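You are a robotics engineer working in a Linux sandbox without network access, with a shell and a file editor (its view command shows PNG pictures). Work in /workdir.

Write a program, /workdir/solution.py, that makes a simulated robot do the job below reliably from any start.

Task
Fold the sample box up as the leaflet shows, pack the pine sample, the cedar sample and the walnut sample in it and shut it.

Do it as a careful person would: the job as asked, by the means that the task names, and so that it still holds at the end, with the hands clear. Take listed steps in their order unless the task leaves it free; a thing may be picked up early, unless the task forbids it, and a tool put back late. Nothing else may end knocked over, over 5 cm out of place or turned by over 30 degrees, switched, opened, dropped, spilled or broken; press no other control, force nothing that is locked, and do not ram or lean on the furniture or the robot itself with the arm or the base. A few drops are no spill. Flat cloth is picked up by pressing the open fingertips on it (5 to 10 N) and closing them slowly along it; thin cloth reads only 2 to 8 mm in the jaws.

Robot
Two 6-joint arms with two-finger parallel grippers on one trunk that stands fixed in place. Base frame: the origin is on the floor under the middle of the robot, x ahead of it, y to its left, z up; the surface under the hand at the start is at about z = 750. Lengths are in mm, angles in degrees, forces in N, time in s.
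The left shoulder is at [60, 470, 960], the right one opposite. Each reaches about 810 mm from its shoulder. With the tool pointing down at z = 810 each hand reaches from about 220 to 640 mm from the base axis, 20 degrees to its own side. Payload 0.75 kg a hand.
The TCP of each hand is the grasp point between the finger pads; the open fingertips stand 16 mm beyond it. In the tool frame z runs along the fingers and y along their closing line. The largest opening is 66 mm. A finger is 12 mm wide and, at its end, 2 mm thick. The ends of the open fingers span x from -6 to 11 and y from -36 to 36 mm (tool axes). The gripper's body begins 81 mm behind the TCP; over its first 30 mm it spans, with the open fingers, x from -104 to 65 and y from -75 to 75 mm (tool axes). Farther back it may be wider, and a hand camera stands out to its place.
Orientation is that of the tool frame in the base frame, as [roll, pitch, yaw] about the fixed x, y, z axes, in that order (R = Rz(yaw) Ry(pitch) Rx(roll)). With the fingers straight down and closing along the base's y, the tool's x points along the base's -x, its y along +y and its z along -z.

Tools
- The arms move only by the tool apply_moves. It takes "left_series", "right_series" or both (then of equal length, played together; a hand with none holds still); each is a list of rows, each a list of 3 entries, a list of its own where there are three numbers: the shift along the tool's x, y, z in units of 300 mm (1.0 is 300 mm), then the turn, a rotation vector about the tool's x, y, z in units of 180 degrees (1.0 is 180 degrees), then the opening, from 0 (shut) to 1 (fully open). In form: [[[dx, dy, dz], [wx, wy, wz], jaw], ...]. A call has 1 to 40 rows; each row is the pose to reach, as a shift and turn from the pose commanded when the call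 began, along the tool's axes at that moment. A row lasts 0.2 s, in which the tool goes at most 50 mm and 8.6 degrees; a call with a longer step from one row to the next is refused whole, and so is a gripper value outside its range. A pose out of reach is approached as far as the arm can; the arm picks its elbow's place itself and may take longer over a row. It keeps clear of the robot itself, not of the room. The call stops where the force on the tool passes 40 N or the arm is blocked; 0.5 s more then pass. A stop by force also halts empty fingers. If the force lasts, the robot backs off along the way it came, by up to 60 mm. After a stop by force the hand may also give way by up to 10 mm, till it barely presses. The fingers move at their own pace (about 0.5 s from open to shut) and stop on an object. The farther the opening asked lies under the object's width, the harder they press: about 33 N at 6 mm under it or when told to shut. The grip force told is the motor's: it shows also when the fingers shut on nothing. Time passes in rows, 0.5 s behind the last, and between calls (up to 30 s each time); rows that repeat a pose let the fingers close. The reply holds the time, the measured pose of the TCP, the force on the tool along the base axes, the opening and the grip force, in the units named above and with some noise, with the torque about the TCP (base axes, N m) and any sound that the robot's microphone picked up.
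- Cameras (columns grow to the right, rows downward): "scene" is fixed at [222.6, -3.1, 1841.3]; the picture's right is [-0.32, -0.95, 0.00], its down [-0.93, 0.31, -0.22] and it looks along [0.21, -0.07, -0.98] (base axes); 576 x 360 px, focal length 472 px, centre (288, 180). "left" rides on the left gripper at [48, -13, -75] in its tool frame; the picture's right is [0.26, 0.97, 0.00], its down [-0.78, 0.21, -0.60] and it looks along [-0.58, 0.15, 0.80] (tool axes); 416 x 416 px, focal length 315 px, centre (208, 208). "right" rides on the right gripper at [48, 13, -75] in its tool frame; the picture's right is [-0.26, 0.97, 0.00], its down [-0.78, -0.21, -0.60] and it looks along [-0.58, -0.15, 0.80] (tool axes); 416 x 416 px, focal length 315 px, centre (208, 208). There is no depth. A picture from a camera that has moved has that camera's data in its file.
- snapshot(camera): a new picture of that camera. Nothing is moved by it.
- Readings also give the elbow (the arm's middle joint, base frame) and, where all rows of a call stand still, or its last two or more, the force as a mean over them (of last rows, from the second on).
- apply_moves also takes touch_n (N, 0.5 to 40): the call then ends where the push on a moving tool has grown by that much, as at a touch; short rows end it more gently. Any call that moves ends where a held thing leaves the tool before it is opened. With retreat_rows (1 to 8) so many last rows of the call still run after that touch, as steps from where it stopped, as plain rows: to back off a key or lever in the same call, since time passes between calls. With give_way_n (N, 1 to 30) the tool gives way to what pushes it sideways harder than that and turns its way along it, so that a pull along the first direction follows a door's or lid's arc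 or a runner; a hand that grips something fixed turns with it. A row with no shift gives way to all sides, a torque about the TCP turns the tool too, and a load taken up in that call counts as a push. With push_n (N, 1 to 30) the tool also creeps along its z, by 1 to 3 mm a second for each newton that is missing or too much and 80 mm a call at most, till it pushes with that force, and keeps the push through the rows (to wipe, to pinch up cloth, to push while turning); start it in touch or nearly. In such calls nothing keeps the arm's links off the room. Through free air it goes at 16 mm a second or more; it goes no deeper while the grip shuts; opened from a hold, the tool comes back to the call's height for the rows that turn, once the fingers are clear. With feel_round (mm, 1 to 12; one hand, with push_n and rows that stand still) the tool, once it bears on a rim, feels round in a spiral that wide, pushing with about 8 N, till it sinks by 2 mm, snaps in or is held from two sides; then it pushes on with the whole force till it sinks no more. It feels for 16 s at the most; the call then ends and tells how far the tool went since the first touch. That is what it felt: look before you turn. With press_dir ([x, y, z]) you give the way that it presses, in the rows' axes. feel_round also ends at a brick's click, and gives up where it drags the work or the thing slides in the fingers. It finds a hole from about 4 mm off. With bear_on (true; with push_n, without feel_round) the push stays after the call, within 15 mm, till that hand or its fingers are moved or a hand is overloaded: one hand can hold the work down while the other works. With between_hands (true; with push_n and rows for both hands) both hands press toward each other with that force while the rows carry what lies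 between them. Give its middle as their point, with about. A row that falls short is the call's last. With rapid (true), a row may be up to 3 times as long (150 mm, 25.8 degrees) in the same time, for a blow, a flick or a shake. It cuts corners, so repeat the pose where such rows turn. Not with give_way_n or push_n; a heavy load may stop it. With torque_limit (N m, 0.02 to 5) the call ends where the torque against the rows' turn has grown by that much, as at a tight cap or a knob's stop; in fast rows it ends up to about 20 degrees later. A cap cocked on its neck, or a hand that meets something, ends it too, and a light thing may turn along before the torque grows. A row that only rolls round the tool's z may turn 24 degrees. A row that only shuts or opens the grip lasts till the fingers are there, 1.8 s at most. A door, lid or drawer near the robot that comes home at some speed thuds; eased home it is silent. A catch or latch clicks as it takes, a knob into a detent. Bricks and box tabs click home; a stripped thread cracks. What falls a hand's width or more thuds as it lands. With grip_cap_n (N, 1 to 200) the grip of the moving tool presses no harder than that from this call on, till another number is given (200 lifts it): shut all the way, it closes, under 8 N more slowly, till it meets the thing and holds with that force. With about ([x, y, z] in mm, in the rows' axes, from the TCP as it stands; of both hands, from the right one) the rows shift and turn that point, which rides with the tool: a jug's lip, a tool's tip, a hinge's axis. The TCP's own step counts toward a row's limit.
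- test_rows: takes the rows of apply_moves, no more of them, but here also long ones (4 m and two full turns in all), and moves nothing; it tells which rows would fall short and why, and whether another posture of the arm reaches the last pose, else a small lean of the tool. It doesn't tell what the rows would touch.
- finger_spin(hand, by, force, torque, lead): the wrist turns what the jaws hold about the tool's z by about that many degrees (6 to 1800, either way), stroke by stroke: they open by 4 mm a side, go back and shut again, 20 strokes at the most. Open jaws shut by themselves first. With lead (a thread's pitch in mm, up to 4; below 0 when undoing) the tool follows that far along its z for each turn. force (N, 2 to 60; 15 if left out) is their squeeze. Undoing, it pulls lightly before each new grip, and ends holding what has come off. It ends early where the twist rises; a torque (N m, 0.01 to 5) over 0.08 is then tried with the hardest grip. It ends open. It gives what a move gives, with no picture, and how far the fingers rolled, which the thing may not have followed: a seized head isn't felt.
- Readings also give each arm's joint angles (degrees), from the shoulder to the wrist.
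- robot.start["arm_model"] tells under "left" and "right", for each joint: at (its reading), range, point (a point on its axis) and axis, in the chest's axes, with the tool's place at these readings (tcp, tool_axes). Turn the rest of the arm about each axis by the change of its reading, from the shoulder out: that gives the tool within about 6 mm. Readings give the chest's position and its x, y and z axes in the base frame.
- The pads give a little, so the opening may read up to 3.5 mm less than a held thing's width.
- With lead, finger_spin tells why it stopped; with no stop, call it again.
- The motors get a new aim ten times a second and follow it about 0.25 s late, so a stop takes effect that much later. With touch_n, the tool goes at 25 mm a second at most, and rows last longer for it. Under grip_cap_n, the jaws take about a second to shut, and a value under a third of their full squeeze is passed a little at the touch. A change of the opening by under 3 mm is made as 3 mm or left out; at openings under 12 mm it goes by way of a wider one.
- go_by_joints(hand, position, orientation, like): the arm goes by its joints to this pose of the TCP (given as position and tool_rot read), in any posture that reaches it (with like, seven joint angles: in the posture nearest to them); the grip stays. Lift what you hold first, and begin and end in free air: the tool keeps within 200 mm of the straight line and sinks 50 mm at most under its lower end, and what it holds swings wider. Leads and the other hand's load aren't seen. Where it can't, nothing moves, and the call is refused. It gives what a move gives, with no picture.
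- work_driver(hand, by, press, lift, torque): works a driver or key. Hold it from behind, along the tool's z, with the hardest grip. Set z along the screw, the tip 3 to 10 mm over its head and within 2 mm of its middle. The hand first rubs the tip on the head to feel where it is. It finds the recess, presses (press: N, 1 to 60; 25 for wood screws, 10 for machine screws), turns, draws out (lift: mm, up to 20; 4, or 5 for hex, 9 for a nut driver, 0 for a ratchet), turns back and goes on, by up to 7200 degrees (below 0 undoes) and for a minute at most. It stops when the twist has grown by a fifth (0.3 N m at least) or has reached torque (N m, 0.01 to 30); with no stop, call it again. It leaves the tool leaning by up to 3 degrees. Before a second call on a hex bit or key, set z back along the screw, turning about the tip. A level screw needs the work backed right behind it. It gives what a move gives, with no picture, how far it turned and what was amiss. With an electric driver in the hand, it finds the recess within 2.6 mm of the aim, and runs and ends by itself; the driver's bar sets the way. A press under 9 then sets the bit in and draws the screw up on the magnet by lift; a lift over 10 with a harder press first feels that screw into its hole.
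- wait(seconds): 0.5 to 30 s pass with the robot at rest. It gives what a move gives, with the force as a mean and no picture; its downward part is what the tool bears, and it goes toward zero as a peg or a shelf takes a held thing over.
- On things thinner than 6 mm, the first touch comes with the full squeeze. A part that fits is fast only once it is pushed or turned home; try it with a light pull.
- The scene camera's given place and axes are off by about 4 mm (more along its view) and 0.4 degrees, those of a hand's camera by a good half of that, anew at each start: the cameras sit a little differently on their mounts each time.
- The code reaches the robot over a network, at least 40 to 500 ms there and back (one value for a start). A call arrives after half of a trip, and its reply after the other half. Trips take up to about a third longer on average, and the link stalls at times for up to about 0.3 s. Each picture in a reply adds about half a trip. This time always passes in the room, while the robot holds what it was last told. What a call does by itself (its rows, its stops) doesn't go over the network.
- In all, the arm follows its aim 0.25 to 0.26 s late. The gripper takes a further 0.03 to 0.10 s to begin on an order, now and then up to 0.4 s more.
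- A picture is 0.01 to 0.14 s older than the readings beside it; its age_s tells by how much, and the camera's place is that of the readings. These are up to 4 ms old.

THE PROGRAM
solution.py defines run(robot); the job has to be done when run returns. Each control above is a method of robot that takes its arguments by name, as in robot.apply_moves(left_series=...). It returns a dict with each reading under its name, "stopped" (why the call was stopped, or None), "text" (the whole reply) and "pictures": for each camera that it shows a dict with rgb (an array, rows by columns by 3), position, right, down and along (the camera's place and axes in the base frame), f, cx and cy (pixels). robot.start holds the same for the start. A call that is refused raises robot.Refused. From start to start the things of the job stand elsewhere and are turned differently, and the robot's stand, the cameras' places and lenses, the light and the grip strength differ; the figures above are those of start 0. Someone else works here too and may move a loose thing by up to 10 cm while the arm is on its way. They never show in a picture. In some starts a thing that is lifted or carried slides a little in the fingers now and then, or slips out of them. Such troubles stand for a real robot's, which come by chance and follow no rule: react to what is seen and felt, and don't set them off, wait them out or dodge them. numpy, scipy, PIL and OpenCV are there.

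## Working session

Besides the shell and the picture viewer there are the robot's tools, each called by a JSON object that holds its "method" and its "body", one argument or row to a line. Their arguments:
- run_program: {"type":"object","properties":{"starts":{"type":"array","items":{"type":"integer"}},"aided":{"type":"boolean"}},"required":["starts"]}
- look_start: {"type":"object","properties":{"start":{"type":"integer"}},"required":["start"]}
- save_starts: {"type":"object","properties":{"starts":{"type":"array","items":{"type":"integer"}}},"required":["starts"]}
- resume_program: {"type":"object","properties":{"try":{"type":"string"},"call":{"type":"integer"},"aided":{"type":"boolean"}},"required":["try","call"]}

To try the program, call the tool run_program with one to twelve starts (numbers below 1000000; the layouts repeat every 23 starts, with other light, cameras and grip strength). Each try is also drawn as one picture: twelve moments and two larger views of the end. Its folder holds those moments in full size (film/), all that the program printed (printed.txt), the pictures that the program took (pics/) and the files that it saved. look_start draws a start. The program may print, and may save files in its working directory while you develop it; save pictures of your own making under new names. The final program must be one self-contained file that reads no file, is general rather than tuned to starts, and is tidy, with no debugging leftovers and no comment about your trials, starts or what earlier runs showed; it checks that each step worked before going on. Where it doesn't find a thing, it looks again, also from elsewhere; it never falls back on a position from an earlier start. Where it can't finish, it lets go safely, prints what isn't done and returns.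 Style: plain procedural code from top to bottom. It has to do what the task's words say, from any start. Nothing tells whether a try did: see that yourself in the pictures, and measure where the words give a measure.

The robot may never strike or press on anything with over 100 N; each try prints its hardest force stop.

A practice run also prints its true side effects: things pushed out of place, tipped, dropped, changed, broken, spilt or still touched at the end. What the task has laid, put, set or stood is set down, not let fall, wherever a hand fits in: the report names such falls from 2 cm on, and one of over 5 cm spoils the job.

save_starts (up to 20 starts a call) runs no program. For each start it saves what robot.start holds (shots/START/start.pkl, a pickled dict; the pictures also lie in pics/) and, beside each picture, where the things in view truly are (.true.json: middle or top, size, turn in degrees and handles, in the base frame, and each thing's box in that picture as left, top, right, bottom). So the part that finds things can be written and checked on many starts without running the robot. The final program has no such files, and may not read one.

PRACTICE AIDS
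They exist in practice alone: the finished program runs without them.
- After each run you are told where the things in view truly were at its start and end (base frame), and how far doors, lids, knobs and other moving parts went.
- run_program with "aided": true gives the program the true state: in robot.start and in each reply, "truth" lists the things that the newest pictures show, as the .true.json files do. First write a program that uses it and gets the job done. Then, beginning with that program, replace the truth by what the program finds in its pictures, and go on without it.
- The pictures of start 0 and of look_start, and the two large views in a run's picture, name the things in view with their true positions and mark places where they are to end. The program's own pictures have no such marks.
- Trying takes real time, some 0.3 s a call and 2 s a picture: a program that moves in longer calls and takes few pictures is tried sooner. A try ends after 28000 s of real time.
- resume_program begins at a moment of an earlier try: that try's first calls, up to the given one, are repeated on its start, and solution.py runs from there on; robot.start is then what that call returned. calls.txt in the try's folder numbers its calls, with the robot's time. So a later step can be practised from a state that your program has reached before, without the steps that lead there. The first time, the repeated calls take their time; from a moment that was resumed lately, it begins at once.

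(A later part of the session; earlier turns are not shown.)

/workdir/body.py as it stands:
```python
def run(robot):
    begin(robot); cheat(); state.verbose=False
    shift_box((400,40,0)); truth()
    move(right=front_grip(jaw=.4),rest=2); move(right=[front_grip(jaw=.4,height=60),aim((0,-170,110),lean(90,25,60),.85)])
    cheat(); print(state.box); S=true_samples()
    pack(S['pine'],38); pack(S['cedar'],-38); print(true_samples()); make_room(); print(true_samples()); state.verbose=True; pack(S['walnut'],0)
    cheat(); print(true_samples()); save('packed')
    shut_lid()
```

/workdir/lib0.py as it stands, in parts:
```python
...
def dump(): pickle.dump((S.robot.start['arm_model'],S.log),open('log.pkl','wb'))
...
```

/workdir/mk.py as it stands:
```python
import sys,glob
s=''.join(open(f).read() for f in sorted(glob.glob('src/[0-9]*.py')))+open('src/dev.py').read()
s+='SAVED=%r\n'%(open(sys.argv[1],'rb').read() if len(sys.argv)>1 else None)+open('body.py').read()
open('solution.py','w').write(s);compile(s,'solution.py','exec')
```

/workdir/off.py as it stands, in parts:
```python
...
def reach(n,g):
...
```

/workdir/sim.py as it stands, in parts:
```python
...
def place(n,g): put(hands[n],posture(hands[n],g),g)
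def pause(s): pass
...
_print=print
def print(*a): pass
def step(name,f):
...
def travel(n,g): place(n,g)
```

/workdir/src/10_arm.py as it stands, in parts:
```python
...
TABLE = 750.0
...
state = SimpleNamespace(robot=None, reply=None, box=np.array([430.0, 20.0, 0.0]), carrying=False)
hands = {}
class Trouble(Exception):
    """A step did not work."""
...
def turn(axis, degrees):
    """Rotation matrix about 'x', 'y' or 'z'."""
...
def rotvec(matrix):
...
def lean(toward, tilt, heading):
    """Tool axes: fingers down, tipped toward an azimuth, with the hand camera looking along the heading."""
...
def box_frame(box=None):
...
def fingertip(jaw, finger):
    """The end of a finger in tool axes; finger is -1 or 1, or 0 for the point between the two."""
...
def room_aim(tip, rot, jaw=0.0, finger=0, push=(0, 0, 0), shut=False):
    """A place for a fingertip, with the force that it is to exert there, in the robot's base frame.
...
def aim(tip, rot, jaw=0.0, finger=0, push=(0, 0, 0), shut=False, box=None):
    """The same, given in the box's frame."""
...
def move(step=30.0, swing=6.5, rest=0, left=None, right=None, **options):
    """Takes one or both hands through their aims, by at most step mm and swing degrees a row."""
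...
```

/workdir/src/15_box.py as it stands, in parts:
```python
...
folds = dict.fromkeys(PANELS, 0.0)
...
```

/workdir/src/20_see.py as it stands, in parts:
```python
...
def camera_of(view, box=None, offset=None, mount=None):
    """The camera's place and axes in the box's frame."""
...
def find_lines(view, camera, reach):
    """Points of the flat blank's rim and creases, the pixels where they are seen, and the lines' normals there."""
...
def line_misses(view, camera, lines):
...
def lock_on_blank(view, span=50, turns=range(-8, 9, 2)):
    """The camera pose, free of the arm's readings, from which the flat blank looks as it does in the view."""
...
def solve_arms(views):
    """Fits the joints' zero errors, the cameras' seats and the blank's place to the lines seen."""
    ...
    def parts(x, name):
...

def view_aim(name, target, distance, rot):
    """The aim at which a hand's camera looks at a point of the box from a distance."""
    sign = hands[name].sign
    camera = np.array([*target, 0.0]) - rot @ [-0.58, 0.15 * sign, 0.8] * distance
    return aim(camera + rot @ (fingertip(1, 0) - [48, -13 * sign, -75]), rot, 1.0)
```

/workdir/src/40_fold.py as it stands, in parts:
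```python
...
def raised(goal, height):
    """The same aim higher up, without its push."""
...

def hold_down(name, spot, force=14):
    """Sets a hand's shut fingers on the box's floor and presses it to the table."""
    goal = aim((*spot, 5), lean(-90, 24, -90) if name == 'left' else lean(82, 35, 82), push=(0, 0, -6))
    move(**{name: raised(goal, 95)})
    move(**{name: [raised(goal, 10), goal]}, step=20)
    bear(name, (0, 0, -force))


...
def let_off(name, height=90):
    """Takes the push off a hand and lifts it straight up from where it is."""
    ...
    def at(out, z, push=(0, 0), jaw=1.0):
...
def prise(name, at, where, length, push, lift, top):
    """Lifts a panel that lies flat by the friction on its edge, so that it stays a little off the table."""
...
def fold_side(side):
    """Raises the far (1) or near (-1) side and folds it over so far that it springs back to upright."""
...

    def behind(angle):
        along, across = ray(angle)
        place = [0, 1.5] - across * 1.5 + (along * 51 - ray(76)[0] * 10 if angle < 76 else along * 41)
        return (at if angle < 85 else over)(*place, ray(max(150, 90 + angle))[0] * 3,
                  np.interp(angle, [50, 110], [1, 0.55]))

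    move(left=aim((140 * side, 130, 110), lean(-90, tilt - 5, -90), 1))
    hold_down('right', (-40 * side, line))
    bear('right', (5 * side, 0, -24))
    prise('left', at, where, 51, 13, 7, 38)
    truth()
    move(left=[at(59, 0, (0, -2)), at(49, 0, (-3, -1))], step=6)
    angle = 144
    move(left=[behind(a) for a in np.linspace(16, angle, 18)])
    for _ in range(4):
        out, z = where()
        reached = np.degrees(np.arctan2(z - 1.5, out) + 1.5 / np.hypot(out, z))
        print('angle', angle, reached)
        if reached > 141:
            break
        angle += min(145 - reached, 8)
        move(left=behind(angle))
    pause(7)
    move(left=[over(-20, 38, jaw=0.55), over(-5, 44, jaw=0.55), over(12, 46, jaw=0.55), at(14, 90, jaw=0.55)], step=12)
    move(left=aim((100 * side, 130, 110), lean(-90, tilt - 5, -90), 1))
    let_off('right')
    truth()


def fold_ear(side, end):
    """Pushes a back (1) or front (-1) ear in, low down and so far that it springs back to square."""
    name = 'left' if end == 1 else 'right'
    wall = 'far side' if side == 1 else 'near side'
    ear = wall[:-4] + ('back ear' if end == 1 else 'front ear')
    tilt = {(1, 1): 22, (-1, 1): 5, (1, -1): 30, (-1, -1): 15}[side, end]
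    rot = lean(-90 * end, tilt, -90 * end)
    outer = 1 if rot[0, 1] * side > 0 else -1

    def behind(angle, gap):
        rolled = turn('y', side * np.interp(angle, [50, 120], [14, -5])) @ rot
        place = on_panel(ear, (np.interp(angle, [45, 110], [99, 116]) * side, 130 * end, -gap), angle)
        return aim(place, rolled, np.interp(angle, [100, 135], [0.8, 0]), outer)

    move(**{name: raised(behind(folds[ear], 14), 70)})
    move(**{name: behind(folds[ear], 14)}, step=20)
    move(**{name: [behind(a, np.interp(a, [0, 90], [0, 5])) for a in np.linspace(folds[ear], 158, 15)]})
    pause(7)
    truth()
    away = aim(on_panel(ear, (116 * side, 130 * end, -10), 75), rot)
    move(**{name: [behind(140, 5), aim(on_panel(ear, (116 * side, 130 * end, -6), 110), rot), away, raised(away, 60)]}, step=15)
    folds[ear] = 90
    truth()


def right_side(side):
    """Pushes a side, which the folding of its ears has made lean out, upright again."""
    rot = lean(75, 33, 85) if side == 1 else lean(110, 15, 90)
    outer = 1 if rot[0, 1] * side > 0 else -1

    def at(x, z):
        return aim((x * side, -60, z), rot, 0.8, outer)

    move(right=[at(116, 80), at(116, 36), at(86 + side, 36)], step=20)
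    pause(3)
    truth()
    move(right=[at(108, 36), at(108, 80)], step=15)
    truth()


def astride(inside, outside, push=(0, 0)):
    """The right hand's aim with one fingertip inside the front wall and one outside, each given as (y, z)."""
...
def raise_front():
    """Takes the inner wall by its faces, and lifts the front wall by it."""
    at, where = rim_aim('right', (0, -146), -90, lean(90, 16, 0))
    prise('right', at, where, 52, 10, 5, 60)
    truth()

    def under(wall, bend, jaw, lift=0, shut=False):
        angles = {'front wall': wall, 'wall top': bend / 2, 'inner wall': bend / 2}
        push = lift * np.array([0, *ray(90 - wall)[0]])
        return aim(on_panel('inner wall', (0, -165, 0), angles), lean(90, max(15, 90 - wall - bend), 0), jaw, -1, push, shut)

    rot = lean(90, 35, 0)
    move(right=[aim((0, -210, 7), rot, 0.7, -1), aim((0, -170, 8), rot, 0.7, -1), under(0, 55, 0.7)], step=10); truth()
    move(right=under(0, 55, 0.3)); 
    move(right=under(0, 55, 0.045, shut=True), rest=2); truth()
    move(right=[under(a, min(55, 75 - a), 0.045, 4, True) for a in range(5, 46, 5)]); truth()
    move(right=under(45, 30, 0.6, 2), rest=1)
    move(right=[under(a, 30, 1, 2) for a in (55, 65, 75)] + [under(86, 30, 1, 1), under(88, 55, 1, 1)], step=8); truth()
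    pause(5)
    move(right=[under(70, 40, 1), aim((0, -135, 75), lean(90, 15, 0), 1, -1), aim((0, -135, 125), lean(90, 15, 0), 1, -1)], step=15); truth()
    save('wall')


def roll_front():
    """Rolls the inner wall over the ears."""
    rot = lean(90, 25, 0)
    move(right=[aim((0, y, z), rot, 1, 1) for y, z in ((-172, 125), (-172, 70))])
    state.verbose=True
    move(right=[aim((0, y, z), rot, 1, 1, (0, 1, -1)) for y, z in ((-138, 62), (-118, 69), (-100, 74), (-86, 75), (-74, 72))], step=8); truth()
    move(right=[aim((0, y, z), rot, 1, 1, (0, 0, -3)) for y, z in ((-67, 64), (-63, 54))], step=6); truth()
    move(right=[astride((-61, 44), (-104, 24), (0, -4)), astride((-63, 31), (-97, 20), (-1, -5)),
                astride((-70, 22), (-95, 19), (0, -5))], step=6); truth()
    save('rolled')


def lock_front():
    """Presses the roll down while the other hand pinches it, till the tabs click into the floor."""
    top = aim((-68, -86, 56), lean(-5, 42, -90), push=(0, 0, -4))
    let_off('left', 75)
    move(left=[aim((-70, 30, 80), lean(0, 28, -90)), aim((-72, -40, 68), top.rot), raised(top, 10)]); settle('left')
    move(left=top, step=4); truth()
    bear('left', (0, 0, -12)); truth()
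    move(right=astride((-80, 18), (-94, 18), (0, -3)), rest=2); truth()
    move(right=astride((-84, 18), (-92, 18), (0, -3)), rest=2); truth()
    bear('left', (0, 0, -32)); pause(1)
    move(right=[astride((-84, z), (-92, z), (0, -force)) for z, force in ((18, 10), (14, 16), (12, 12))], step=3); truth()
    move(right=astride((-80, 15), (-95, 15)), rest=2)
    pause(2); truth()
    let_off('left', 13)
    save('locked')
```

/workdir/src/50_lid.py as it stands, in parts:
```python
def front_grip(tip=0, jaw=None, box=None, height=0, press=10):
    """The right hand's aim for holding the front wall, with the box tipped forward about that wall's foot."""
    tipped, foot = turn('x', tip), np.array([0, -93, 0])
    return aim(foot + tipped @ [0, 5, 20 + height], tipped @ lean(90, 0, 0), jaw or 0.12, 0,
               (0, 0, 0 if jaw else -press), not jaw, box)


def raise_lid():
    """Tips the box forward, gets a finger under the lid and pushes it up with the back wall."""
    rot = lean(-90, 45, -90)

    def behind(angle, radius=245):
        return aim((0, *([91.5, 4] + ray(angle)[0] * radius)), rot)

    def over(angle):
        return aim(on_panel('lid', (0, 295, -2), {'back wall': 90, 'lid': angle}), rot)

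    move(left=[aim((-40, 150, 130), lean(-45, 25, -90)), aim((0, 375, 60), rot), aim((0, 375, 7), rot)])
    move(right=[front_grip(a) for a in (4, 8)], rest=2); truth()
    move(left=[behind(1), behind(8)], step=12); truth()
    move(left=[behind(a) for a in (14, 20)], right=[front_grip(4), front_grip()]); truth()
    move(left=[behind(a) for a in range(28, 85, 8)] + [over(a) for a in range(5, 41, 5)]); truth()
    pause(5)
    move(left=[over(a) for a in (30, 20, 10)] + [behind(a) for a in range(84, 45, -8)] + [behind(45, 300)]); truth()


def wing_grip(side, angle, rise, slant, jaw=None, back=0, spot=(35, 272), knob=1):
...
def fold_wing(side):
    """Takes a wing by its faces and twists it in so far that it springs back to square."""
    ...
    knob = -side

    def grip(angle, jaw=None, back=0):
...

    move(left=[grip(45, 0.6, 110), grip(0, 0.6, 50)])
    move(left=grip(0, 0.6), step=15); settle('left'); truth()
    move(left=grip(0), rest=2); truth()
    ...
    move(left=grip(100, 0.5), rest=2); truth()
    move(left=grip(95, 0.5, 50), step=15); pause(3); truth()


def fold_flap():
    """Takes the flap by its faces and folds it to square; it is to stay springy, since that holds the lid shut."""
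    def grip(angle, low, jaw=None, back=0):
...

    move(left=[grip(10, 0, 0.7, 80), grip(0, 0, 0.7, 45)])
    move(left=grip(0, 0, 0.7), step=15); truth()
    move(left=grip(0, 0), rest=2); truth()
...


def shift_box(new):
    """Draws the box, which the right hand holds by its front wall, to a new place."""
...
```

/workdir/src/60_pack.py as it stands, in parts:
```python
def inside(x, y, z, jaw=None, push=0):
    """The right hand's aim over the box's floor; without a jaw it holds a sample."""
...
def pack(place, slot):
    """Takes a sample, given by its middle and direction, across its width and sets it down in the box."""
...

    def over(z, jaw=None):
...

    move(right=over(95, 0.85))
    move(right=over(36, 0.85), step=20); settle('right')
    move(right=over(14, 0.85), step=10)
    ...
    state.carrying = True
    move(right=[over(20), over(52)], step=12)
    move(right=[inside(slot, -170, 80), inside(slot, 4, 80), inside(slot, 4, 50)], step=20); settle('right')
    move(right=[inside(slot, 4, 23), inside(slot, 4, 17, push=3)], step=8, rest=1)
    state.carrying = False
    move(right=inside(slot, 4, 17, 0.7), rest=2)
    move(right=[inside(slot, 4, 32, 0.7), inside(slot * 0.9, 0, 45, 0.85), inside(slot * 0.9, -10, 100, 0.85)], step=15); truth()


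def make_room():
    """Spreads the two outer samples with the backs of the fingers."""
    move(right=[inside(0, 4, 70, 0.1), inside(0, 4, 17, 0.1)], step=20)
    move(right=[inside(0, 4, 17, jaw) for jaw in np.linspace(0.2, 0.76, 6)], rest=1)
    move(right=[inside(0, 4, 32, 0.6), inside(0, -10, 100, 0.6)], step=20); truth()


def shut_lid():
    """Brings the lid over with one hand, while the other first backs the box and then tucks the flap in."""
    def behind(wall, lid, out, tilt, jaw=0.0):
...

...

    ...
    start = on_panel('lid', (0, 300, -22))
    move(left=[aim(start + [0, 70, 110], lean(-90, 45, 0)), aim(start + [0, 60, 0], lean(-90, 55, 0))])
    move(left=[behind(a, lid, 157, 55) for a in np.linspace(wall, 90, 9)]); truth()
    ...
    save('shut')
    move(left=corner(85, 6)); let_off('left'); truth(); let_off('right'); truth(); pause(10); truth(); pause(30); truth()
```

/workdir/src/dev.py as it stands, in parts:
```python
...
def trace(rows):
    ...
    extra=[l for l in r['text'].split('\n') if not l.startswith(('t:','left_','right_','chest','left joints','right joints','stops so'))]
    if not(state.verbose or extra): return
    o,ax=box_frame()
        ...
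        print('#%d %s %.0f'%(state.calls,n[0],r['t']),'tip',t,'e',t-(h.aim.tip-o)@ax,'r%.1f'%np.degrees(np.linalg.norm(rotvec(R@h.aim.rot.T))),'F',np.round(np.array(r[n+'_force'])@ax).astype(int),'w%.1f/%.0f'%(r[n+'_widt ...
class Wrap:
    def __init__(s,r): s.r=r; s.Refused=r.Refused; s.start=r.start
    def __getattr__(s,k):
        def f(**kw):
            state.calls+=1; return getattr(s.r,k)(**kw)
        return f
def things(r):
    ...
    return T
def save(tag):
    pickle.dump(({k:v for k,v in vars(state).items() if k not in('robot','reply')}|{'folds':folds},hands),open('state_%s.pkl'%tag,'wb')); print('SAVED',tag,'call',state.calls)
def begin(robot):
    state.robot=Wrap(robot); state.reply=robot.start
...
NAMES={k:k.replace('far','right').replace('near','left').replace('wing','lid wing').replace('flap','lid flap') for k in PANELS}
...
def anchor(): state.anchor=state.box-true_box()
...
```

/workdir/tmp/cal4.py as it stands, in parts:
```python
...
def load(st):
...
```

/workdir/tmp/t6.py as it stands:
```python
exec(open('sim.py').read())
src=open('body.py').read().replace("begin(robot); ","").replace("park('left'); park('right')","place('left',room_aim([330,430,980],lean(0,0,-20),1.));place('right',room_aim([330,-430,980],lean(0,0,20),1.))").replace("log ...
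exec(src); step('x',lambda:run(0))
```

```bash
cd /workdir; python3 - <<'E'
import re
s=open('src/20_see.py').read()
i=s.index('def view_aim')
s=s[:i]+'''def view_aim(name, target, distance, rot):
    """The aim at which a hand's camera looks from a distance at a point of the table."""
    sign = hands[name].sign
    camera = np.array([*target, TABLE]) - rot @ [-0.58, 0.15 * sign, 0.8] * distance
    return room_aim(camera + rot @ (fingertip(1, 0) - [48, -13 * sign, -75]), rot, 1.0)
'''
open('src/20_see.py','w').write(s)
open('src/30_cal.py','w').write('''

# ---------------------------------------------------------------- finding and placing the blank

def aside(name):
    sign = hands[name].sign
    return room_aim([330, 400 * sign, 960], lean(0, 0, -20 * sign), 1.0)


def place_from(view, camera):
    """Sets the box's place so that the view, which was matched from the given camera pose, agrees with the arm."""
    seen = camera_of(view)
    yaw = np.degrees(rotvec(seen[1] @ camera[1].T)[2])
    shift = box_frame()[1] @ (seen[0] - turn('z', yaw) @ camera[0])
    start = state.box + [shift[0], shift[1], yaw]
    state.box = least_squares(lambda box: line_misses(view, camera_of(view, box), view.lines), start,
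                              loss='cauchy', f_scale=2).x


def find_blank():
    """Finds the flat blank anywhere before the robot, from another viewpoint if need be."""
    for name, target, heading in (('left', (440, 60), -80), ('left', (440, 140), -10), ('right', (440, -20), 10),
                                  ('right', (440, 40), 80)):
        move(**{name: view_aim(name, target, 420, lean(heading, 0, heading))}, step=40, swing=8)
        view = take_view(name)
        place_from(view, lock_on_blank(view, 170, range(-60, 61, 3)))
        print('blank', view.fit, state.box)
        if view.fit > 150:
            return
        state.box = np.array([440.0, 20, 0])
        move(**{name: aside(name)}, step=40, swing=8)
    raise Trouble('the flat box was not found')


def calibrate():
    """Looks at the flat blank with each hand from several postures, and so learns the arms' errors."""
    views = []
    for name, spot in (('left', 140), ('right', -60)):
        sign = hands[name].sign
        origin, axes = box_frame()
        target = np.clip((origin + axes[:, 1] * spot)[:2], [390, -200], [460, 200])
        for distance, toward, tilt, heading in ((330, -50, 5, -90), (280, 20, 35, -140), (280, 130, 12, -50),
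                                                (300, -50, 5, 0), (280, -110, 35, 40)):
            move(**{name: view_aim(name, target, distance, lean(toward * sign, tilt, heading * sign))}, step=40, swing=8)
            views.append(take_view(name))
            lock_on_blank(views[-1], 60, range(-12, 13, 2))
        move(**{name: aside(name)}, step=40, swing=8)
    print([v.fit for v in views])
    solve_arms(views)
    for view in views:
        view.lines = find_lines(view, camera_of(view), 2.5)
    print(np.round(solve_arms(views), 2) * 100)
    for h in hands.values(): print(np.degrees(h.offset), h.mount[:3], np.degrees(h.mount[3:]), state.box)


def slide_blank(new):
    """Presses on the blank with both hands and draws it toward a new place; it follows by about two thirds."""
    def spots(z, force, box=None):
        return dict(left=aim((0, 200, z), lean(-70, 0, -70), 1, push=(0, 0, -force), box=box),
                    right=aim((0, -60, z + 2), lean(70, 25, 70), 1, push=(0, 0, -force), box=box))

    beyond = state.box + (new - state.box) / 0.7
    move(**spots(90, 0))
    move(**spots(40, 0))
    move(**spots(3, 4), step=10)
    move(**spots(3, 4, beyond), step=6, swing=2)
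    move(**spots(90, 0, beyond), step=15)
    state.box = np.array(new, float)
    move(right=aim((0, -200, 180), lean(90, 10, 90), 1))


def place_blank():
    """Slides the blank to where both hands reach all its parts."""
    for _ in range(7):
        miss = TRAY_PLACE - state.box
        if np.abs(miss[:2]).max() < 6 and abs(miss[2]) < 2:
            return
        slide_blank(state.box + miss * min(1, 60 / np.linalg.norm(miss * [1, 1, 3])))
        find_blank()
    raise Trouble('the blank could not be slid into place')


TRAY_PLACE = np.array([418.0, 90, 0])


def view_poses():
    high = folds['back wall'] + folds['lid'] > 8 and folds['lid'] < 45
    left = aim((-60, 300, 370), lean(-80, -8, -80), 1) if high else aim((-20, 205, 225), lean(-90, -3, -90), 1)
    return dict(left=left, right=aim((-20, -190, 215), lean(90, 8, 90), 1))


def look(tag=''):
    move(**view_poses(), step=40, swing=8)
    views = [take_view(name) for name in hands]
    record(tag)
''')
s=open('src/40_fold.py').read()
s=re.sub(r'; truth\(\)','',s); s=re.sub(r'\n *truth\(\)','',s); s=re.sub(r"\n *save\('\w+'\)",'',s); s=s.replace("    state.verbose=True\n","")
s=s.replace('''    move(left=aim((100 * side, 130, 110), lean(-90, tilt - 5, -90), 1))
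    let_off('right')
''','''    let_off('right')
''')
s=s.replace('''    move(**{name: raised(behind(folds[ear], 14), 70)})
''','''    holder = 'right' if end == 1 else 'left'
    hold_down(holder, (0, -66 * end))
    move(**{name: raised(behind(folds[ear], 14), 70)})
''').replace('''    folds[ear] = 90
''','''    let_off(holder)
    folds[ear] = 90
''')
s=s.replace('''    move(right=[at(116, 80), at(116, 36), at(86 + side, 36)], step=20)
''','''    hold_down('left', (0, 68))
    move(right=at(116, 80))
    move(right=[at(116, 36), at(86 + side, 36)], step=20)
''').replace('''    move(right=[at(108, 36), at(108, 80)], step=15)
''','''    move(right=[at(108, 36), at(108, 80)], step=15)
    let_off('left')
''')
s=s.replace('''    prise('right', at, where, 52, 10, 5, 60)
''','''    hold_down('left', (0, 68), 20)
    prise('right', at, where, 52, 10, 5, 60)
''').replace('''aim((0, -135, 125), lean(90, 15, 0), 1, -1)], step=15)
''','''aim((0, -135, 125), lean(90, 15, 0), 1, -1)], step=15)
    let_off('left')
''')
s=s.replace('''    move(right=[aim((0, y, z), rot, 1, 1) for y, z in ((-172, 125), (-172, 70))])
''','''    hold_down('left', (0, 68), 20)
    move(right=[aim((0, y, z), rot, 1, 1) for y, z in ((-172, 125), (-172, 70))])
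''').replace('''    let_off('left', 13)
''','''    let_off('left', 25)
    move(left=[aim((-72, -40, 80), top.rot), aim((-70, 30, 100), lean(0, 28, -90))])
    move(right=[astride((-74, z), (-102, z)) for z in (18, 100)])
''')
open('src/40_fold.py','w').write(s)
s=open('src/50_lid.py').read()
s=re.sub(r'; truth\(\)','',s)
s=s.replace('''def raise_lid():''','''def take_front():
    """Takes hold of the front wall with the right hand."""
    move(right=front_grip(jaw=0.5, height=70))
    move(right=front_grip(jaw=0.5), step=20); settle('right')
    move(right=front_grip(), rest=2)


def leave_front():
    move(right=front_grip(press=0))
    move(right=front_grip(jaw=0.5), rest=2)
    move(right=front_grip(jaw=0.5, height=70))


def raise_lid():''')
s=s.replace('''    move(left=[aim((-40, 150, 130), lean(-45, 25, -90)), aim((0, 375, 60), rot), aim((0, 375, 7), rot)])
''','''    take_front()
    move(left=[aim((0, 375, 60), rot), aim((0, 375, 7), rot)])
''').replace('''+ [behind(45, 300)])
''','''+ [behind(45, 300)])
    move(left=behind(60, 380))
''')
s=s.replace('''    move(left=[grip(45, 0.6, 110), grip(0, 0.6, 50)])
''','''    take_front()
    move(left=[raised(grip(45, 0.6, 130), 30), grip(45, 0.6, 110), grip(0, 0.6, 50)])
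''').replace('''    move(left=grip(95, 0.5, 50), step=15); pause(3)
''','''    move(left=grip(95, 0.5, 50), step=15)
    move(left=grip(70, 0.5, 130))
    leave_front()
''')
s=s.replace('''    move(left=[grip(10, 0, 0.7, 80), grip(0, 0, 0.7, 45)])
''','''    take_front()
    move(left=[raised(grip(20, 0, 0.7, 90), 30), grip(10, 0, 0.7, 80), grip(0, 0, 0.7, 45)])
''')
open('src/50_lid.py','w').write(s)
s=open('src/60_pack.py').read()
s=re.sub(r'; truth\(\)','',s); s=re.sub(r"\n *save\('\w+'\)",'',s)
s=s.replace("; pause(10); pause(30)","").replace("np.linspace(0.2, 0.76, 6)","np.linspace(0.2, 0.66, 5)")
s=s.replace('''    move(right=over(95, 0.85))
''','''    move(right=over(110, 1)); take_view('right'); record('hover')
''').replace('''    move(right=[over(20), over(52)], step=12)
''','''    move(right=[over(20), over(52)], step=12); take_view('right'); record('held')
''').replace('''    move(right=inside(slot, 4, 17, 0.7), rest=2)
    move(right=[inside(slot, 4, 32, 0.7), inside(slot * 0.9, 0, 45, 0.85), inside(slot * 0.9, -10, 100, 0.85)], step=15)
''','''    move(right=inside(slot, 4, 19))
    move(right=inside(slot, 4, 19, 0.7), rest=2)
    move(right=[inside(slot, 4, 38, 0.7), inside(slot * 0.9, 0, 48, 0.85), inside(slot * 0.9, -10, 100, 0.85)], step=15)
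''').replace("over(14","over(16").replace("inside(slot, 4, 17, push=3)","inside(slot, 4, 19, push=3)").replace("inside(slot, 4, 23)","inside(slot, 4, 25)").replace("inside(0, 4, 17,","inside(0, 4, 19,").replace("inside(0, 4, 32, 0.6)","inside(0, 4, 36, 0.55)")
s=s.replace('''    move(left=[aim(start + [0, 70, 110], lean(-90, 45, 0)),''','''    move(left=[aim(start + [0, 90, 230], lean(-90, 25, -30)), aim(start + [0, 70, 110], lean(-90, 45, 0)),''')
open('src/60_pack.py','w').write(s)
s=open('src/dev.py').read()
s=s.replace('''            state.calls+=1; return getattr(s.r,k)(**kw)
''','''            state.calls+=1; r=getattr(s.r,k)(**kw)
            if k=='snapshot': SHOTS.append((kw['camera'],r['pictures'][kw['camera']],{k:v for k,v in state.reply.items() if k.startswith(('left_','right_'))},r.get('truth')))
            return r
''').replace("class Wrap:","SHOTS=[];RECS=[]\nclass Wrap:")
s+='''def record(tag,use=True):
    T={}
    for c,p,r,t in SHOTS: T.update(things({'truth':t or []}))
    f={k:state.seen[v] for k,v in NAMES.items() if v in state.seen}
    b=T.get('sample box'); tb=None if b is None else np.array([*b['centre'][:2],b['yaw']])
    S={k.split()[0]:np.array([*v['centre'],v['yaw'],v['tilt']]) for k,v in T.items() if k.endswith(' sample')}
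    state.__dict__.setdefault('samples',{}).update(S)
    RECS.append(dict(tag=tag,call=state.calls,shots=[s[:3] for s in SHOTS],prior=(state.box.copy(),dict(folds)),box=tb,folds=f,seen=[k for k,v in NAMES.items() if v in T],samples=S,anchor=getattr(state,'anchor',None),arms={n:(h.offset,h.mount) for n,h in hands.items()}))
    SHOTS.clear(); pickle.dump(RECS,open('recs.pkl','wb'))
    if tag in('hover','held'): return
    old=state.__dict__.setdefault('told',{}); new={''.join(w[0] for w in k.split()):round(v) for k,v in f.items()}
    ch={k:v for k,v in new.items() if abs(v-old.get(k,0))>=2}; old.update(ch)
    print(state.calls,tag,tb,' '.join('%s=%d'%kv for kv in ch.items()))
    if tag=='A': state.anchor=state.box-tb
    if use and tb is not None: state.box=tb+state.anchor; folds.update(f)
    if use: save(tag,True)
'''
s=s.replace("def save(tag):","def save(tag,quiet=False):").replace("open('state_%s.pkl'%tag,'wb')); print('SAVED',tag,'call',state.calls)","open('state_%s.pkl'%tag,'wb'))\n    if not quiet: print('SAVED',tag,'call',state.calls)")
s=s.replace("if not(state.verbose or extra): return","if not(state.verbose or [l for l in extra if 'left the tool' not in l]): return")
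open('src/dev.py','w').write(s)
open('body.py','w').write('''def run(robot):
    begin(robot); state.verbose=False
    for n in hands: travel(n,aside(n))
    find_blank(); calibrate(); record('cal',False); place_blank(); record('A')
    look('flat')
    for side in (1,-1): fold_side(side); look('side%d'%side)
    for end in (1,-1):
        for side in (-1,1): fold_ear(side,end); look('ear%d%d'%(side,end))
    for side in (1,-1): right_side(side); look('up%d'%side)
    raise_front(); look('front'); roll_front(); lock_front(); look('locked')
    raise_lid(); shift_box((418,64,10)); leave_front(); folds['back wall']=40; look('lid')
    for side in (1,-1): fold_wing(side); look('wing%d'%side)
    fold_flap(); shift_box((400,40,0)); leave_front(); look('flap')
    for t in((400,-260),(520,-260)):
        move(right=view_aim('right',t,400,lean(0,0,20)),step=40,swing=8); take_view('right')
    record('samples')
    for k,slot in(('pine',38),('cedar',-38),('walnut',0)):
        if k=='walnut': make_room(); look('room')
        s=state.samples[k]; pack([s[0]+state.anchor[0],s[1]+state.anchor[1],s[3]],slot); look(k)
    shut_lid(); folds['lid']=90; look('shut')
''')
open('tmp/t6.py','w').write('''exec(open('sim.py').read())
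def take_view(n): pass
def record(*a): pass
def settle(*a): pass
import json
for n in hands: place(n,aside(n))
step('look',look)
for side in (1,-1):
    step('side',lambda:fold_side(side)); folds['far side' if side==1 else 'near side']=85; step('look',look)
for end in (1,-1):
    for side in (-1,1): step('ear',lambda:(fold_ear(side,end),look()))
for side in (1,-1): step('up',lambda:(right_side(side),look()))
step('front',lambda:(raise_front(),look()))
folds.update({'front wall':90,'wall top':90,'inner wall':90})
step('lock',lambda:(roll_front(),lock_front(),look()))
step('lid',raise_lid); folds.update({'back wall':41,'lid':17}); step('shift',lambda:(shift_box((405,60,10)),leave_front(),look()))
for side in (1,-1):
    step('wing',lambda:fold_wing(side)); folds['far wing' if side==1 else 'near wing']=88; step('look',look)
step('flap',fold_flap); folds.update({'back wall':8,'lid':15,'flap':58}); step('shift',lambda:(shift_box((396,40,0)),leave_front(),look()))
step('sv',lambda:[move(right=view_aim('right',t,400,lean(0,0,20))) for t in((400,-260),(520,-260))])
for s in range(23):
    T={}
    for f in glob.glob(f'shots/{s}/pics/*.true.json'):
        for t in json.load(open(f))['things']: T[t['name']]=t
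    out=[]
    for k in('pine','cedar','walnut'):
        if k+' sample' in T:
            t=T[k+' sample'];h=t['yaw']%180;out.append(reach('right',room_aim([*t['centre'][:2],766],lean(h,20,h),.56))[0]);out.append(reach('right',room_aim([*t['centre'][:2],860],lean(h,20,h),.56))[0])
    _print(s,out,end='; ')
_print()
step('pack',lambda:(pack([571,-342,-80],38),make_room(),look()))
step('shut',shut_lid); folds.update({'back wall':90,'lid':90}); step('look',look)
''')
E
python3 tmp/t6.py
```

```text
look: l[reach 450 j5 73..79 j4 2 j6 60 plat 136 xmax 275 zbody 292 card 291] r[reach 528 j5 71..79 j4 5 j6 45 plat 135 xmax 282 zbody 286 card 291] hands 191 arms 268 rows 9
side: l[reach 582 j5 53..78 j4 42 j6 82 plat 183 xmax 575 zbody 41 card 39] r[reach 541 j5 30..74 j4 29 j6 47 plat 111 xmax 390 zbody 35 card 34] hands 16 arms 91 rows 113 [ -9.  28. 153.] [53.  5. 45.] [-40.   5.   5.]
look: l[reach 536 j5 71..79 j4 29 j6 67 plat 173 xmax 449 zbody 155 card 105] r[reach 534 j5 45..79 j4 20 j6 45 plat 117 xmax 316 zbody 149 card 147] hands 52 arms 130 rows 7
side: l[reach 438 j5 16..75 j4 55 j6 97 plat 25 xmax 378 zbody 62 card 64] r[reach 567 j5 39..74 j4 30 j6 53 plat 167 xmax 470 zbody 35 card 24] hands 12 arms 60 rows 115 [ 16.   5. 153.] [-49. -25.  44.] [ 40. -25.   5.]
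look: l[reach 450 j5 45..79 j4 4 j6 60 plat 106 xmax 284 zbody 177 card 126] r[reach 558 j5 52..79 j4 22 j6 46 plat 165 xmax 385 zbody 149 card 110] hands 25 arms 93 rows 7
ear: l[reach 450 j5 22..79 j4 17 j6 60 plat 56 xmax 403 zbody 86 card 50] r[reach 528 j5 29..79 j4 40 j6 66 plat 149 xmax 430 zbody 35 card 25] hands 4 arms 105 rows 60 [-25. -46. 146.] [-67.  51.  33.] [ -0. -66.   5.]
ear: l[reach 518 j5 37..79 j4 30 j6 84 plat 173 xmax 531 zbody 63 card 37] r[reach 528 j5 29..79 j4 40 j6 66 plat 149 xmax 430 zbody 35 card 25] hands 38 arms 149 rows 61
ear: l[reach 450 j5 35..79 j4 36 j6 86 plat 154 xmax 432 zbody 53 card 42] r[reach 551 j5 28..79 j4 14 j6 45 plat 57 xmax 404 zbody 73 card 47] hands 4 arms 101 rows 61 [-32.  16. 162.] [-0. 66.  5.] [-57. -60.  34.]
ear: l[reach 450 j5 35..79 j4 36 j6 86 plat 154 xmax 432 zbody 53 card 42] r[reach 583 j5 42..79 j4 36 j6 68 plat 169 xmax 534 zbody 51 card 24] hands 33 arms 132 rows 61
up: l[reach 450 j5 35..79 j4 36 j6 86 plat 156 xmax 432 zbody 53 card 43] r[reach 574 j5 39..79 j4 25 j6 55 plat 169 xmax 512 zbody 65 card 49] hands 38 arms 141 rows 46
up: l[reach 450 j5 35..79 j4 36 j6 86 plat 154 xmax 432 zbody 53 card 43] r[reach 552 j5 56..79 j4 14 j6 45 plat 81 xmax 366 zbody 94 card 55] hands 4 arms 102 rows 44 [-32.  18. 160.] [-0. 68.  5.] [-70. -60.  34.]
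front: l[reach 450 j5 35..79 j4 36 j6 86 plat 156 xmax 432 zbody 53 card 43] r[reach 587 j5 35..79 j4 54 j6 49 plat 160 xmax 463 zbody 53 card 73] hands 22 arms 118 rows 135
lock: l[reach 480 j5 33..79 j4 59 j6 86 plat 27 xmax 432 zbody 53 card 43] r[reach 603 j5 41..95 j4 30 j6 52 plat 163 xmax 442 zbody 90 card 39] hands 9 arms 33 rows 132 [-62. -95.  96.] [-68. -86.  81.] [ -0. -88.  15.]
lid: l[reach 456 j5 47..92 j4 53 j6 146 plat 152 xmax 448 zbody 20 card 73] r[reach 601 j5 66..92 j4 5 j6 52 plat 163 xmax 439 zbody 97 card 47] hands 24 arms 65 rows 91
shift: l[reach 472 j5 91..109 j4 40 j6 94 plat 250 xmax 202 zbody 356 card 207] r[reach 594 j5 73..83 j4 6 j6 60 plat 167 xmax 442 zbody 100 card 47] hands 295 arms 344 rows 28
wing: l[reach 567 j5 24..114 j4 36 j6 87 plat 121 xmax 507 zbody 162 card 1] r[reach 581 j5 73..83 j4 6 j6 52 plat 167 xmax 442 zbody 100 card 47] hands 126 arms 129 rows 103
look: l[reach 522 j5 98..109 j4 6 j6 43 plat 216 xmax 276 zbody 356 card 150] r[reach 574 j5 76..81 j4 6 j6 60 plat 167 xmax 384 zbody 180 card 127] hands 222 arms 233 rows 12
wing: l[reach 468 j5 22..107 j4 70 j6 155 plat 55 xmax 285 zbody 166 card 1] r[reach 581 j5 73..83 j4 6 j6 52 plat 167 xmax 442 zbody 100 card 47] hands 177 arms 192 rows 117
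look: l[reach 472 j5 73..109 j4 5 j6 115 plat 180 xmax 99 zbody 345 card 140] r[reach 576 j5 76..81 j4 6 j6 60 plat 167 xmax 388 zbody 176 card 122] hands 274 arms 286 rows 20
flap: l[reach 525 j5 54..109 j4 36 j6 58 plat 112 xmax 375 zbody 104 card 1] r[reach 581 j5 73..83 j4 6 j6 52 plat 167 xmax 442 zbody 100 card 47] hands 135 arms 138 rows 76
shift: l[reach 518 j5 103..108 j4 17 j6 51 plat 181 xmax 242 zbody 318 card 250] r[reach 574 j5 65..74 j4 6 j6 51 plat 142 xmax 442 zbody 100 card 47] hands 131 arms 129 rows 28
sv: r[reach 467 j5 71..77 j4 5 j6 41 plat 134 xmax 244 zbody 288 card 280] hands 302 arms 369 rows 15
0 [287, 305, 472, 483, 527, 537]; 1 [368, 382, 391, 404, 504, 515]; 2 [355, 370, 416, 428, 531, 541]; 3 [310, 327, 399, 413, 561, 570]; 4 [283, 301, 411, 423, 525, 535]; 5 [304, 322, 420, 432, 571, 580]; 6 [339, 355, 430, 443, 513, 523]; 7 [277, 296, 373, 387, 581, 590]; 8 [268, 287, 378, 392, 489, 500]; 9 [327, 343, 428, 440, 485, 496]; 10 [284, 303, 379, 393, 536, 545]; 11 [278, 296, 412, 425, 554, 564]; 12 [313, 330, 412, 425, 485, 496]; 13 [302, 319, 429, 441, 513, 524]; 14 [352, 367, 455, 466, 515, 525]; 15 [368, 382, 422, 434, 571, 580]; 16 [277, 295, 401, 414, 534, 544]; 17 [371, 385, 435, 447, 498, 509]; 18 [293, 311, 487, 498, 541, 551]; 19 [332, 348, 392, 405, 550, 559]; 20 [356, 371, 459, 471, 516, 526]; 21 [314, 330, 401, 414, 561, 571]; 22 [347, 362, 488, 499, 582, 591]; 
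pack: l[reach 495 j5 108..108 j4 6 j6 51 plat 286 xmax 112 zbody 456 card 338] r[reach 584 j5 49..75 j4 23 j6 104 plat 137 xmax 591 zbody 70 card 19] hands 236 arms 272 rows 90
shut: l[reach 488 j5 36..106 j4 85 j6 59 plat 153 xmax 442 zbody 42 card 27] r[reach 469 j5 36..67 j4 87 j6 131 plat 133 xmax 418 zbody 30 card 72] hands 96 arms 169 rows 124
look: l[reach 475 j5 60..80 j4 14 j6 52 plat 151 xmax 335 zbody 218 card 169] r[reach 483 j5 41..74 j4 57 j6 90 plat 137 xmax 323 zbody 164 card 143] hands 121 arms 190 rows 12
```

```bash
cd /workdir; python3 - <<'E'
s=open('src/40_fold.py').read()
s=s.replace('''def hold_down(name, spot, force=14):
    """Sets a hand's shut fingers on the box's floor and presses it to the table."""
    goal = aim((*spot, 5), lean(-90, 24, -90) if name == 'left' else lean(82, 35, 82), push=(0, 0, -6))
''','''def hold_down(name, spot, force=14, swing=0):
    """Presses the box's floor to the table with a hand's shut fingers; swing turns the hand out of the other's way."""
    rot = lean(-90, 24, swing - 90) if name == 'left' else lean(82, 35, swing + 82)
    goal = aim((*spot, 5), rot, push=(0, 0, -6))
''')
s=s.replace("hold_down('right', (-40 * side, line))","hold_down('right', (-40 * side, line), swing=SW[0] * side)")
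s=s.replace("hold_down(holder, (0, -66 * end))","hold_down(holder, (0, -66 * end), swing=-SW[1] * end if side == -1 else 0)")
s=s.replace('''    hold_down('left', (0, 68))
    move(right=at(116, 80))''','''    hold_down('left', (0, 68), swing=SW[1] if side == -1 else 0)
    move(right=at(116, 80))''')
s=s.replace("move(right=[astride((-74, z), (-102, z)) for z in (18, 100)])","move(right=[astride((-74, 18), (-102, 18)), front_grip(jaw=0.5, height=50)])")
open('src/40_fold.py','w').write(s)
s=open('src/50_lid.py').read()
s=s.replace("tipped @ lean(90, 0, 0)","tipped @ lean(90, height / 5, 0)").replace("height=70","height=50")
open('src/50_lid.py','w').write(s)
s=open('tmp/t6.py').read()
s=s[:s.index("step('front'")].replace("for n in hands: place","import sys;SW=eval(sys.argv[1])\nfor n in hands: place")
open('tmp/t7.py','w').write(s)
E
for a in 20,45 -20,70; do python3 tmp/t7.py $a | grep -v ^look; done
```

```text
side: l[reach 582 j5 53..78 j4 42 j6 82 plat 183 xmax 575 zbody 41 card 39] r[reach 540 j5 30..73 j4 29 j6 67 plat 111 xmax 384 zbody 33 card 32] hands 30 arms 92 rows 113
side: l[reach 438 j5 16..75 j4 55 j6 97 plat 25 xmax 378 zbody 62 card 64] r[reach 567 j5 40..75 j4 30 j6 42 plat 172 xmax 469 zbody 33 card 10] hands 11 arms 61 rows 115 [-27. -37. 109.] [-68. -25.  49.] [ 40. -25.   5.]
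ear: l[reach 450 j5 22..79 j4 17 j6 60 plat 56 xmax 403 zbody 86 card 50] r[reach 528 j5 29..79 j4 40 j6 45 plat 158 xmax 427 zbody 37 card 22] hands 27 arms 110 rows 67
ear: l[reach 518 j5 37..79 j4 30 j6 84 plat 173 xmax 531 zbody 63 card 37] r[reach 528 j5 29..79 j4 40 j6 66 plat 149 xmax 430 zbody 35 card 25] hands 38 arms 149 rows 61
ear: l[reach 450 j5 35..79 j4 36 j6 60 plat 161 xmax 429 zbody 54 card 30] r[reach 551 j5 28..79 j4 14 j6 45 plat 57 xmax 404 zbody 73 card 47] hands 36 arms 102 rows 65
ear: l[reach 450 j5 35..79 j4 36 j6 86 plat 154 xmax 432 zbody 53 card 42] r[reach 583 j5 42..79 j4 36 j6 68 plat 169 xmax 534 zbody 51 card 24] hands 33 arms 132 rows 61
up: l[reach 450 j5 35..79 j4 36 j6 86 plat 156 xmax 432 zbody 53 card 43] r[reach 574 j5 39..79 j4 25 j6 55 plat 169 xmax 512 zbody 65 card 49] hands 38 arms 141 rows 46
up: l[reach 450 j5 35..79 j4 36 j6 60 plat 161 xmax 429 zbody 54 card 32] r[reach 552 j5 56..79 j4 14 j6 45 plat 81 xmax 366 zbody 94 card 55] hands 30 arms 107 rows 48
side: l[reach 582 j5 53..78 j4 42 j6 82 plat 183 xmax 575 zbody 41 card 39] r[reach 541 j5 30..74 j4 29 j6 41 plat 113 xmax 389 zbody 33 card 32] hands 10 arms 91 rows 113 [ 23.  -0. 158.] [36.  5. 32.] [-40.   5.   5.]
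side: l[reach 438 j5 16..75 j4 55 j6 97 plat 25 xmax 378 zbody 62 card 64] r[reach 566 j5 39..74 j4 30 j6 73 plat 166 xmax 464 zbody 33 card 21] hands 4 arms 60 rows 115 [-23. -23. 173.] [-72. -25.  48.] [ 40. -25.   5.]
ear: l[reach 450 j5 22..79 j4 17 j6 60 plat 56 xmax 403 zbody 86 card 50] r[reach 529 j5 29..79 j4 41 j6 45 plat 164 xmax 451 zbody 40 card 26] hands 24 arms 111 rows 73
ear: l[reach 518 j5 37..79 j4 30 j6 84 plat 173 xmax 531 zbody 63 card 37] r[reach 528 j5 29..79 j4 40 j6 66 plat 149 xmax 430 zbody 35 card 25] hands 38 arms 149 rows 61
ear: l[reach 453 j5 35..79 j4 36 j6 60 plat 171 xmax 453 zbody 61 card 28] r[reach 551 j5 28..79 j4 14 j6 45 plat 57 xmax 404 zbody 73 card 47] hands 30 arms 103 rows 71
ear: l[reach 450 j5 35..79 j4 36 j6 86 plat 154 xmax 432 zbody 53 card 42] r[reach 583 j5 42..79 j4 36 j6 68 plat 169 xmax 534 zbody 51 card 24] hands 33 arms 132 rows 61
up: l[reach 450 j5 35..79 j4 36 j6 86 plat 156 xmax 432 zbody 53 card 43] r[reach 574 j5 39..79 j4 25 j6 55 plat 169 xmax 512 zbody 65 card 49] hands 38 arms 141 rows 46
up: l[reach 453 j5 35..79 j4 36 j6 60 plat 171 xmax 453 zbody 61 card 28] r[reach 552 j5 56..79 j4 14 j6 45 plat 81 xmax 366 zbody 94 card 55] hands 30 arms 108 rows 54
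```

```bash
cd /workdir; sed -i "s/hold_down('right', (-40 \* side, line), swing=SW\[0\] \* side)/hold_down('right', (-40 if side == 1 else 46, line), swing=20 if side == 1 else 0)/; s/SW\[1\]/45/" src/40_fold.py; grep -n "hold_down" src/40_fold.py; python3 tmp/t6.py | grep -v "^look" | cut -c1-230 | sed -n '1,2p;9,14p'; python3 mk.py
```

```text
20:def hold_down(name, spot, force=14, swing=0):
87:    hold_down('right', (-40 if side == 1 else 46, line), swing=20 if side == 1 else 0)
121:    hold_down(holder, (0, -66 * end), swing=-45 * end if side == -1 else 0)
140:    hold_down('left', (0, 68), swing=45 if side == -1 else 0)
158:    hold_down('left', (0, 68), 20)
181:    hold_down('left', (0, 68), 20)
side: l[reach 582 j5 53..78 j4 42 j6 82 plat 183 xmax 575 zbody 41 card 39] r[reach 540 j5 30..73 j4 29 j6 67 plat 111 xmax 384 zbody 33 card 32] hands 30 arms 92 rows 113
side: l[reach 438 j5 16..75 j4 55 j6 97 plat 25 xmax 378 zbody 62 card 64] r[reach 571 j5 41..75 j4 30 j6 53 plat 171 xmax 476 zbody 35 card 25] hands 15 arms 65 rows 116 [ 22.   5. 153.] [-44. -25.  40.] [ 46. -25.   5.]
front: l[reach 450 j5 35..79 j4 36 j6 86 plat 156 xmax 432 zbody 53 card 43] r[reach 587 j5 35..79 j4 54 j6 49 plat 160 xmax 463 zbody 53 card 73] hands 22 arms 118 rows 135
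lock: l[reach 480 j5 33..79 j4 59 j6 86 plat 27 xmax 432 zbody 53 card 43] r[reach 595 j5 41..81 j4 30 j6 52 plat 163 xmax 442 zbody 90 card 39] hands 9 arms 33 rows 131 [-62. -95.  96.] [-68. -86.  81.] [ -0. -88.  15.]
lid: l[reach 456 j5 47..92 j4 53 j6 146 plat 152 xmax 448 zbody 20 card 73] r[reach 594 j5 66..81 j4 6 j6 52 plat 163 xmax 439 zbody 97 card 47] hands 24 arms 65 rows 90
shift: l[reach 472 j5 91..109 j4 40 j6 94 plat 250 xmax 202 zbody 356 card 207] r[reach 594 j5 67..81 j4 8 j6 60 plat 171 xmax 442 zbody 100 card 47] hands 295 arms 344 rows 27
wing: l[reach 567 j5 24..114 j4 36 j6 87 plat 121 xmax 507 zbody 162 card 1] r[reach 574 j5 67..79 j4 8 j6 53 plat 171 xmax 442 zbody 100 card 47] hands 126 arms 129 rows 101
wing: l[reach 468 j5 22..107 j4 70 j6 155 plat 55 xmax 285 zbody 166 card 1] r[reach 574 j5 67..79 j4 8 j6 53 plat 171 xmax 442 zbody 100 card 47] hands 177 arms 192 rows 115
```

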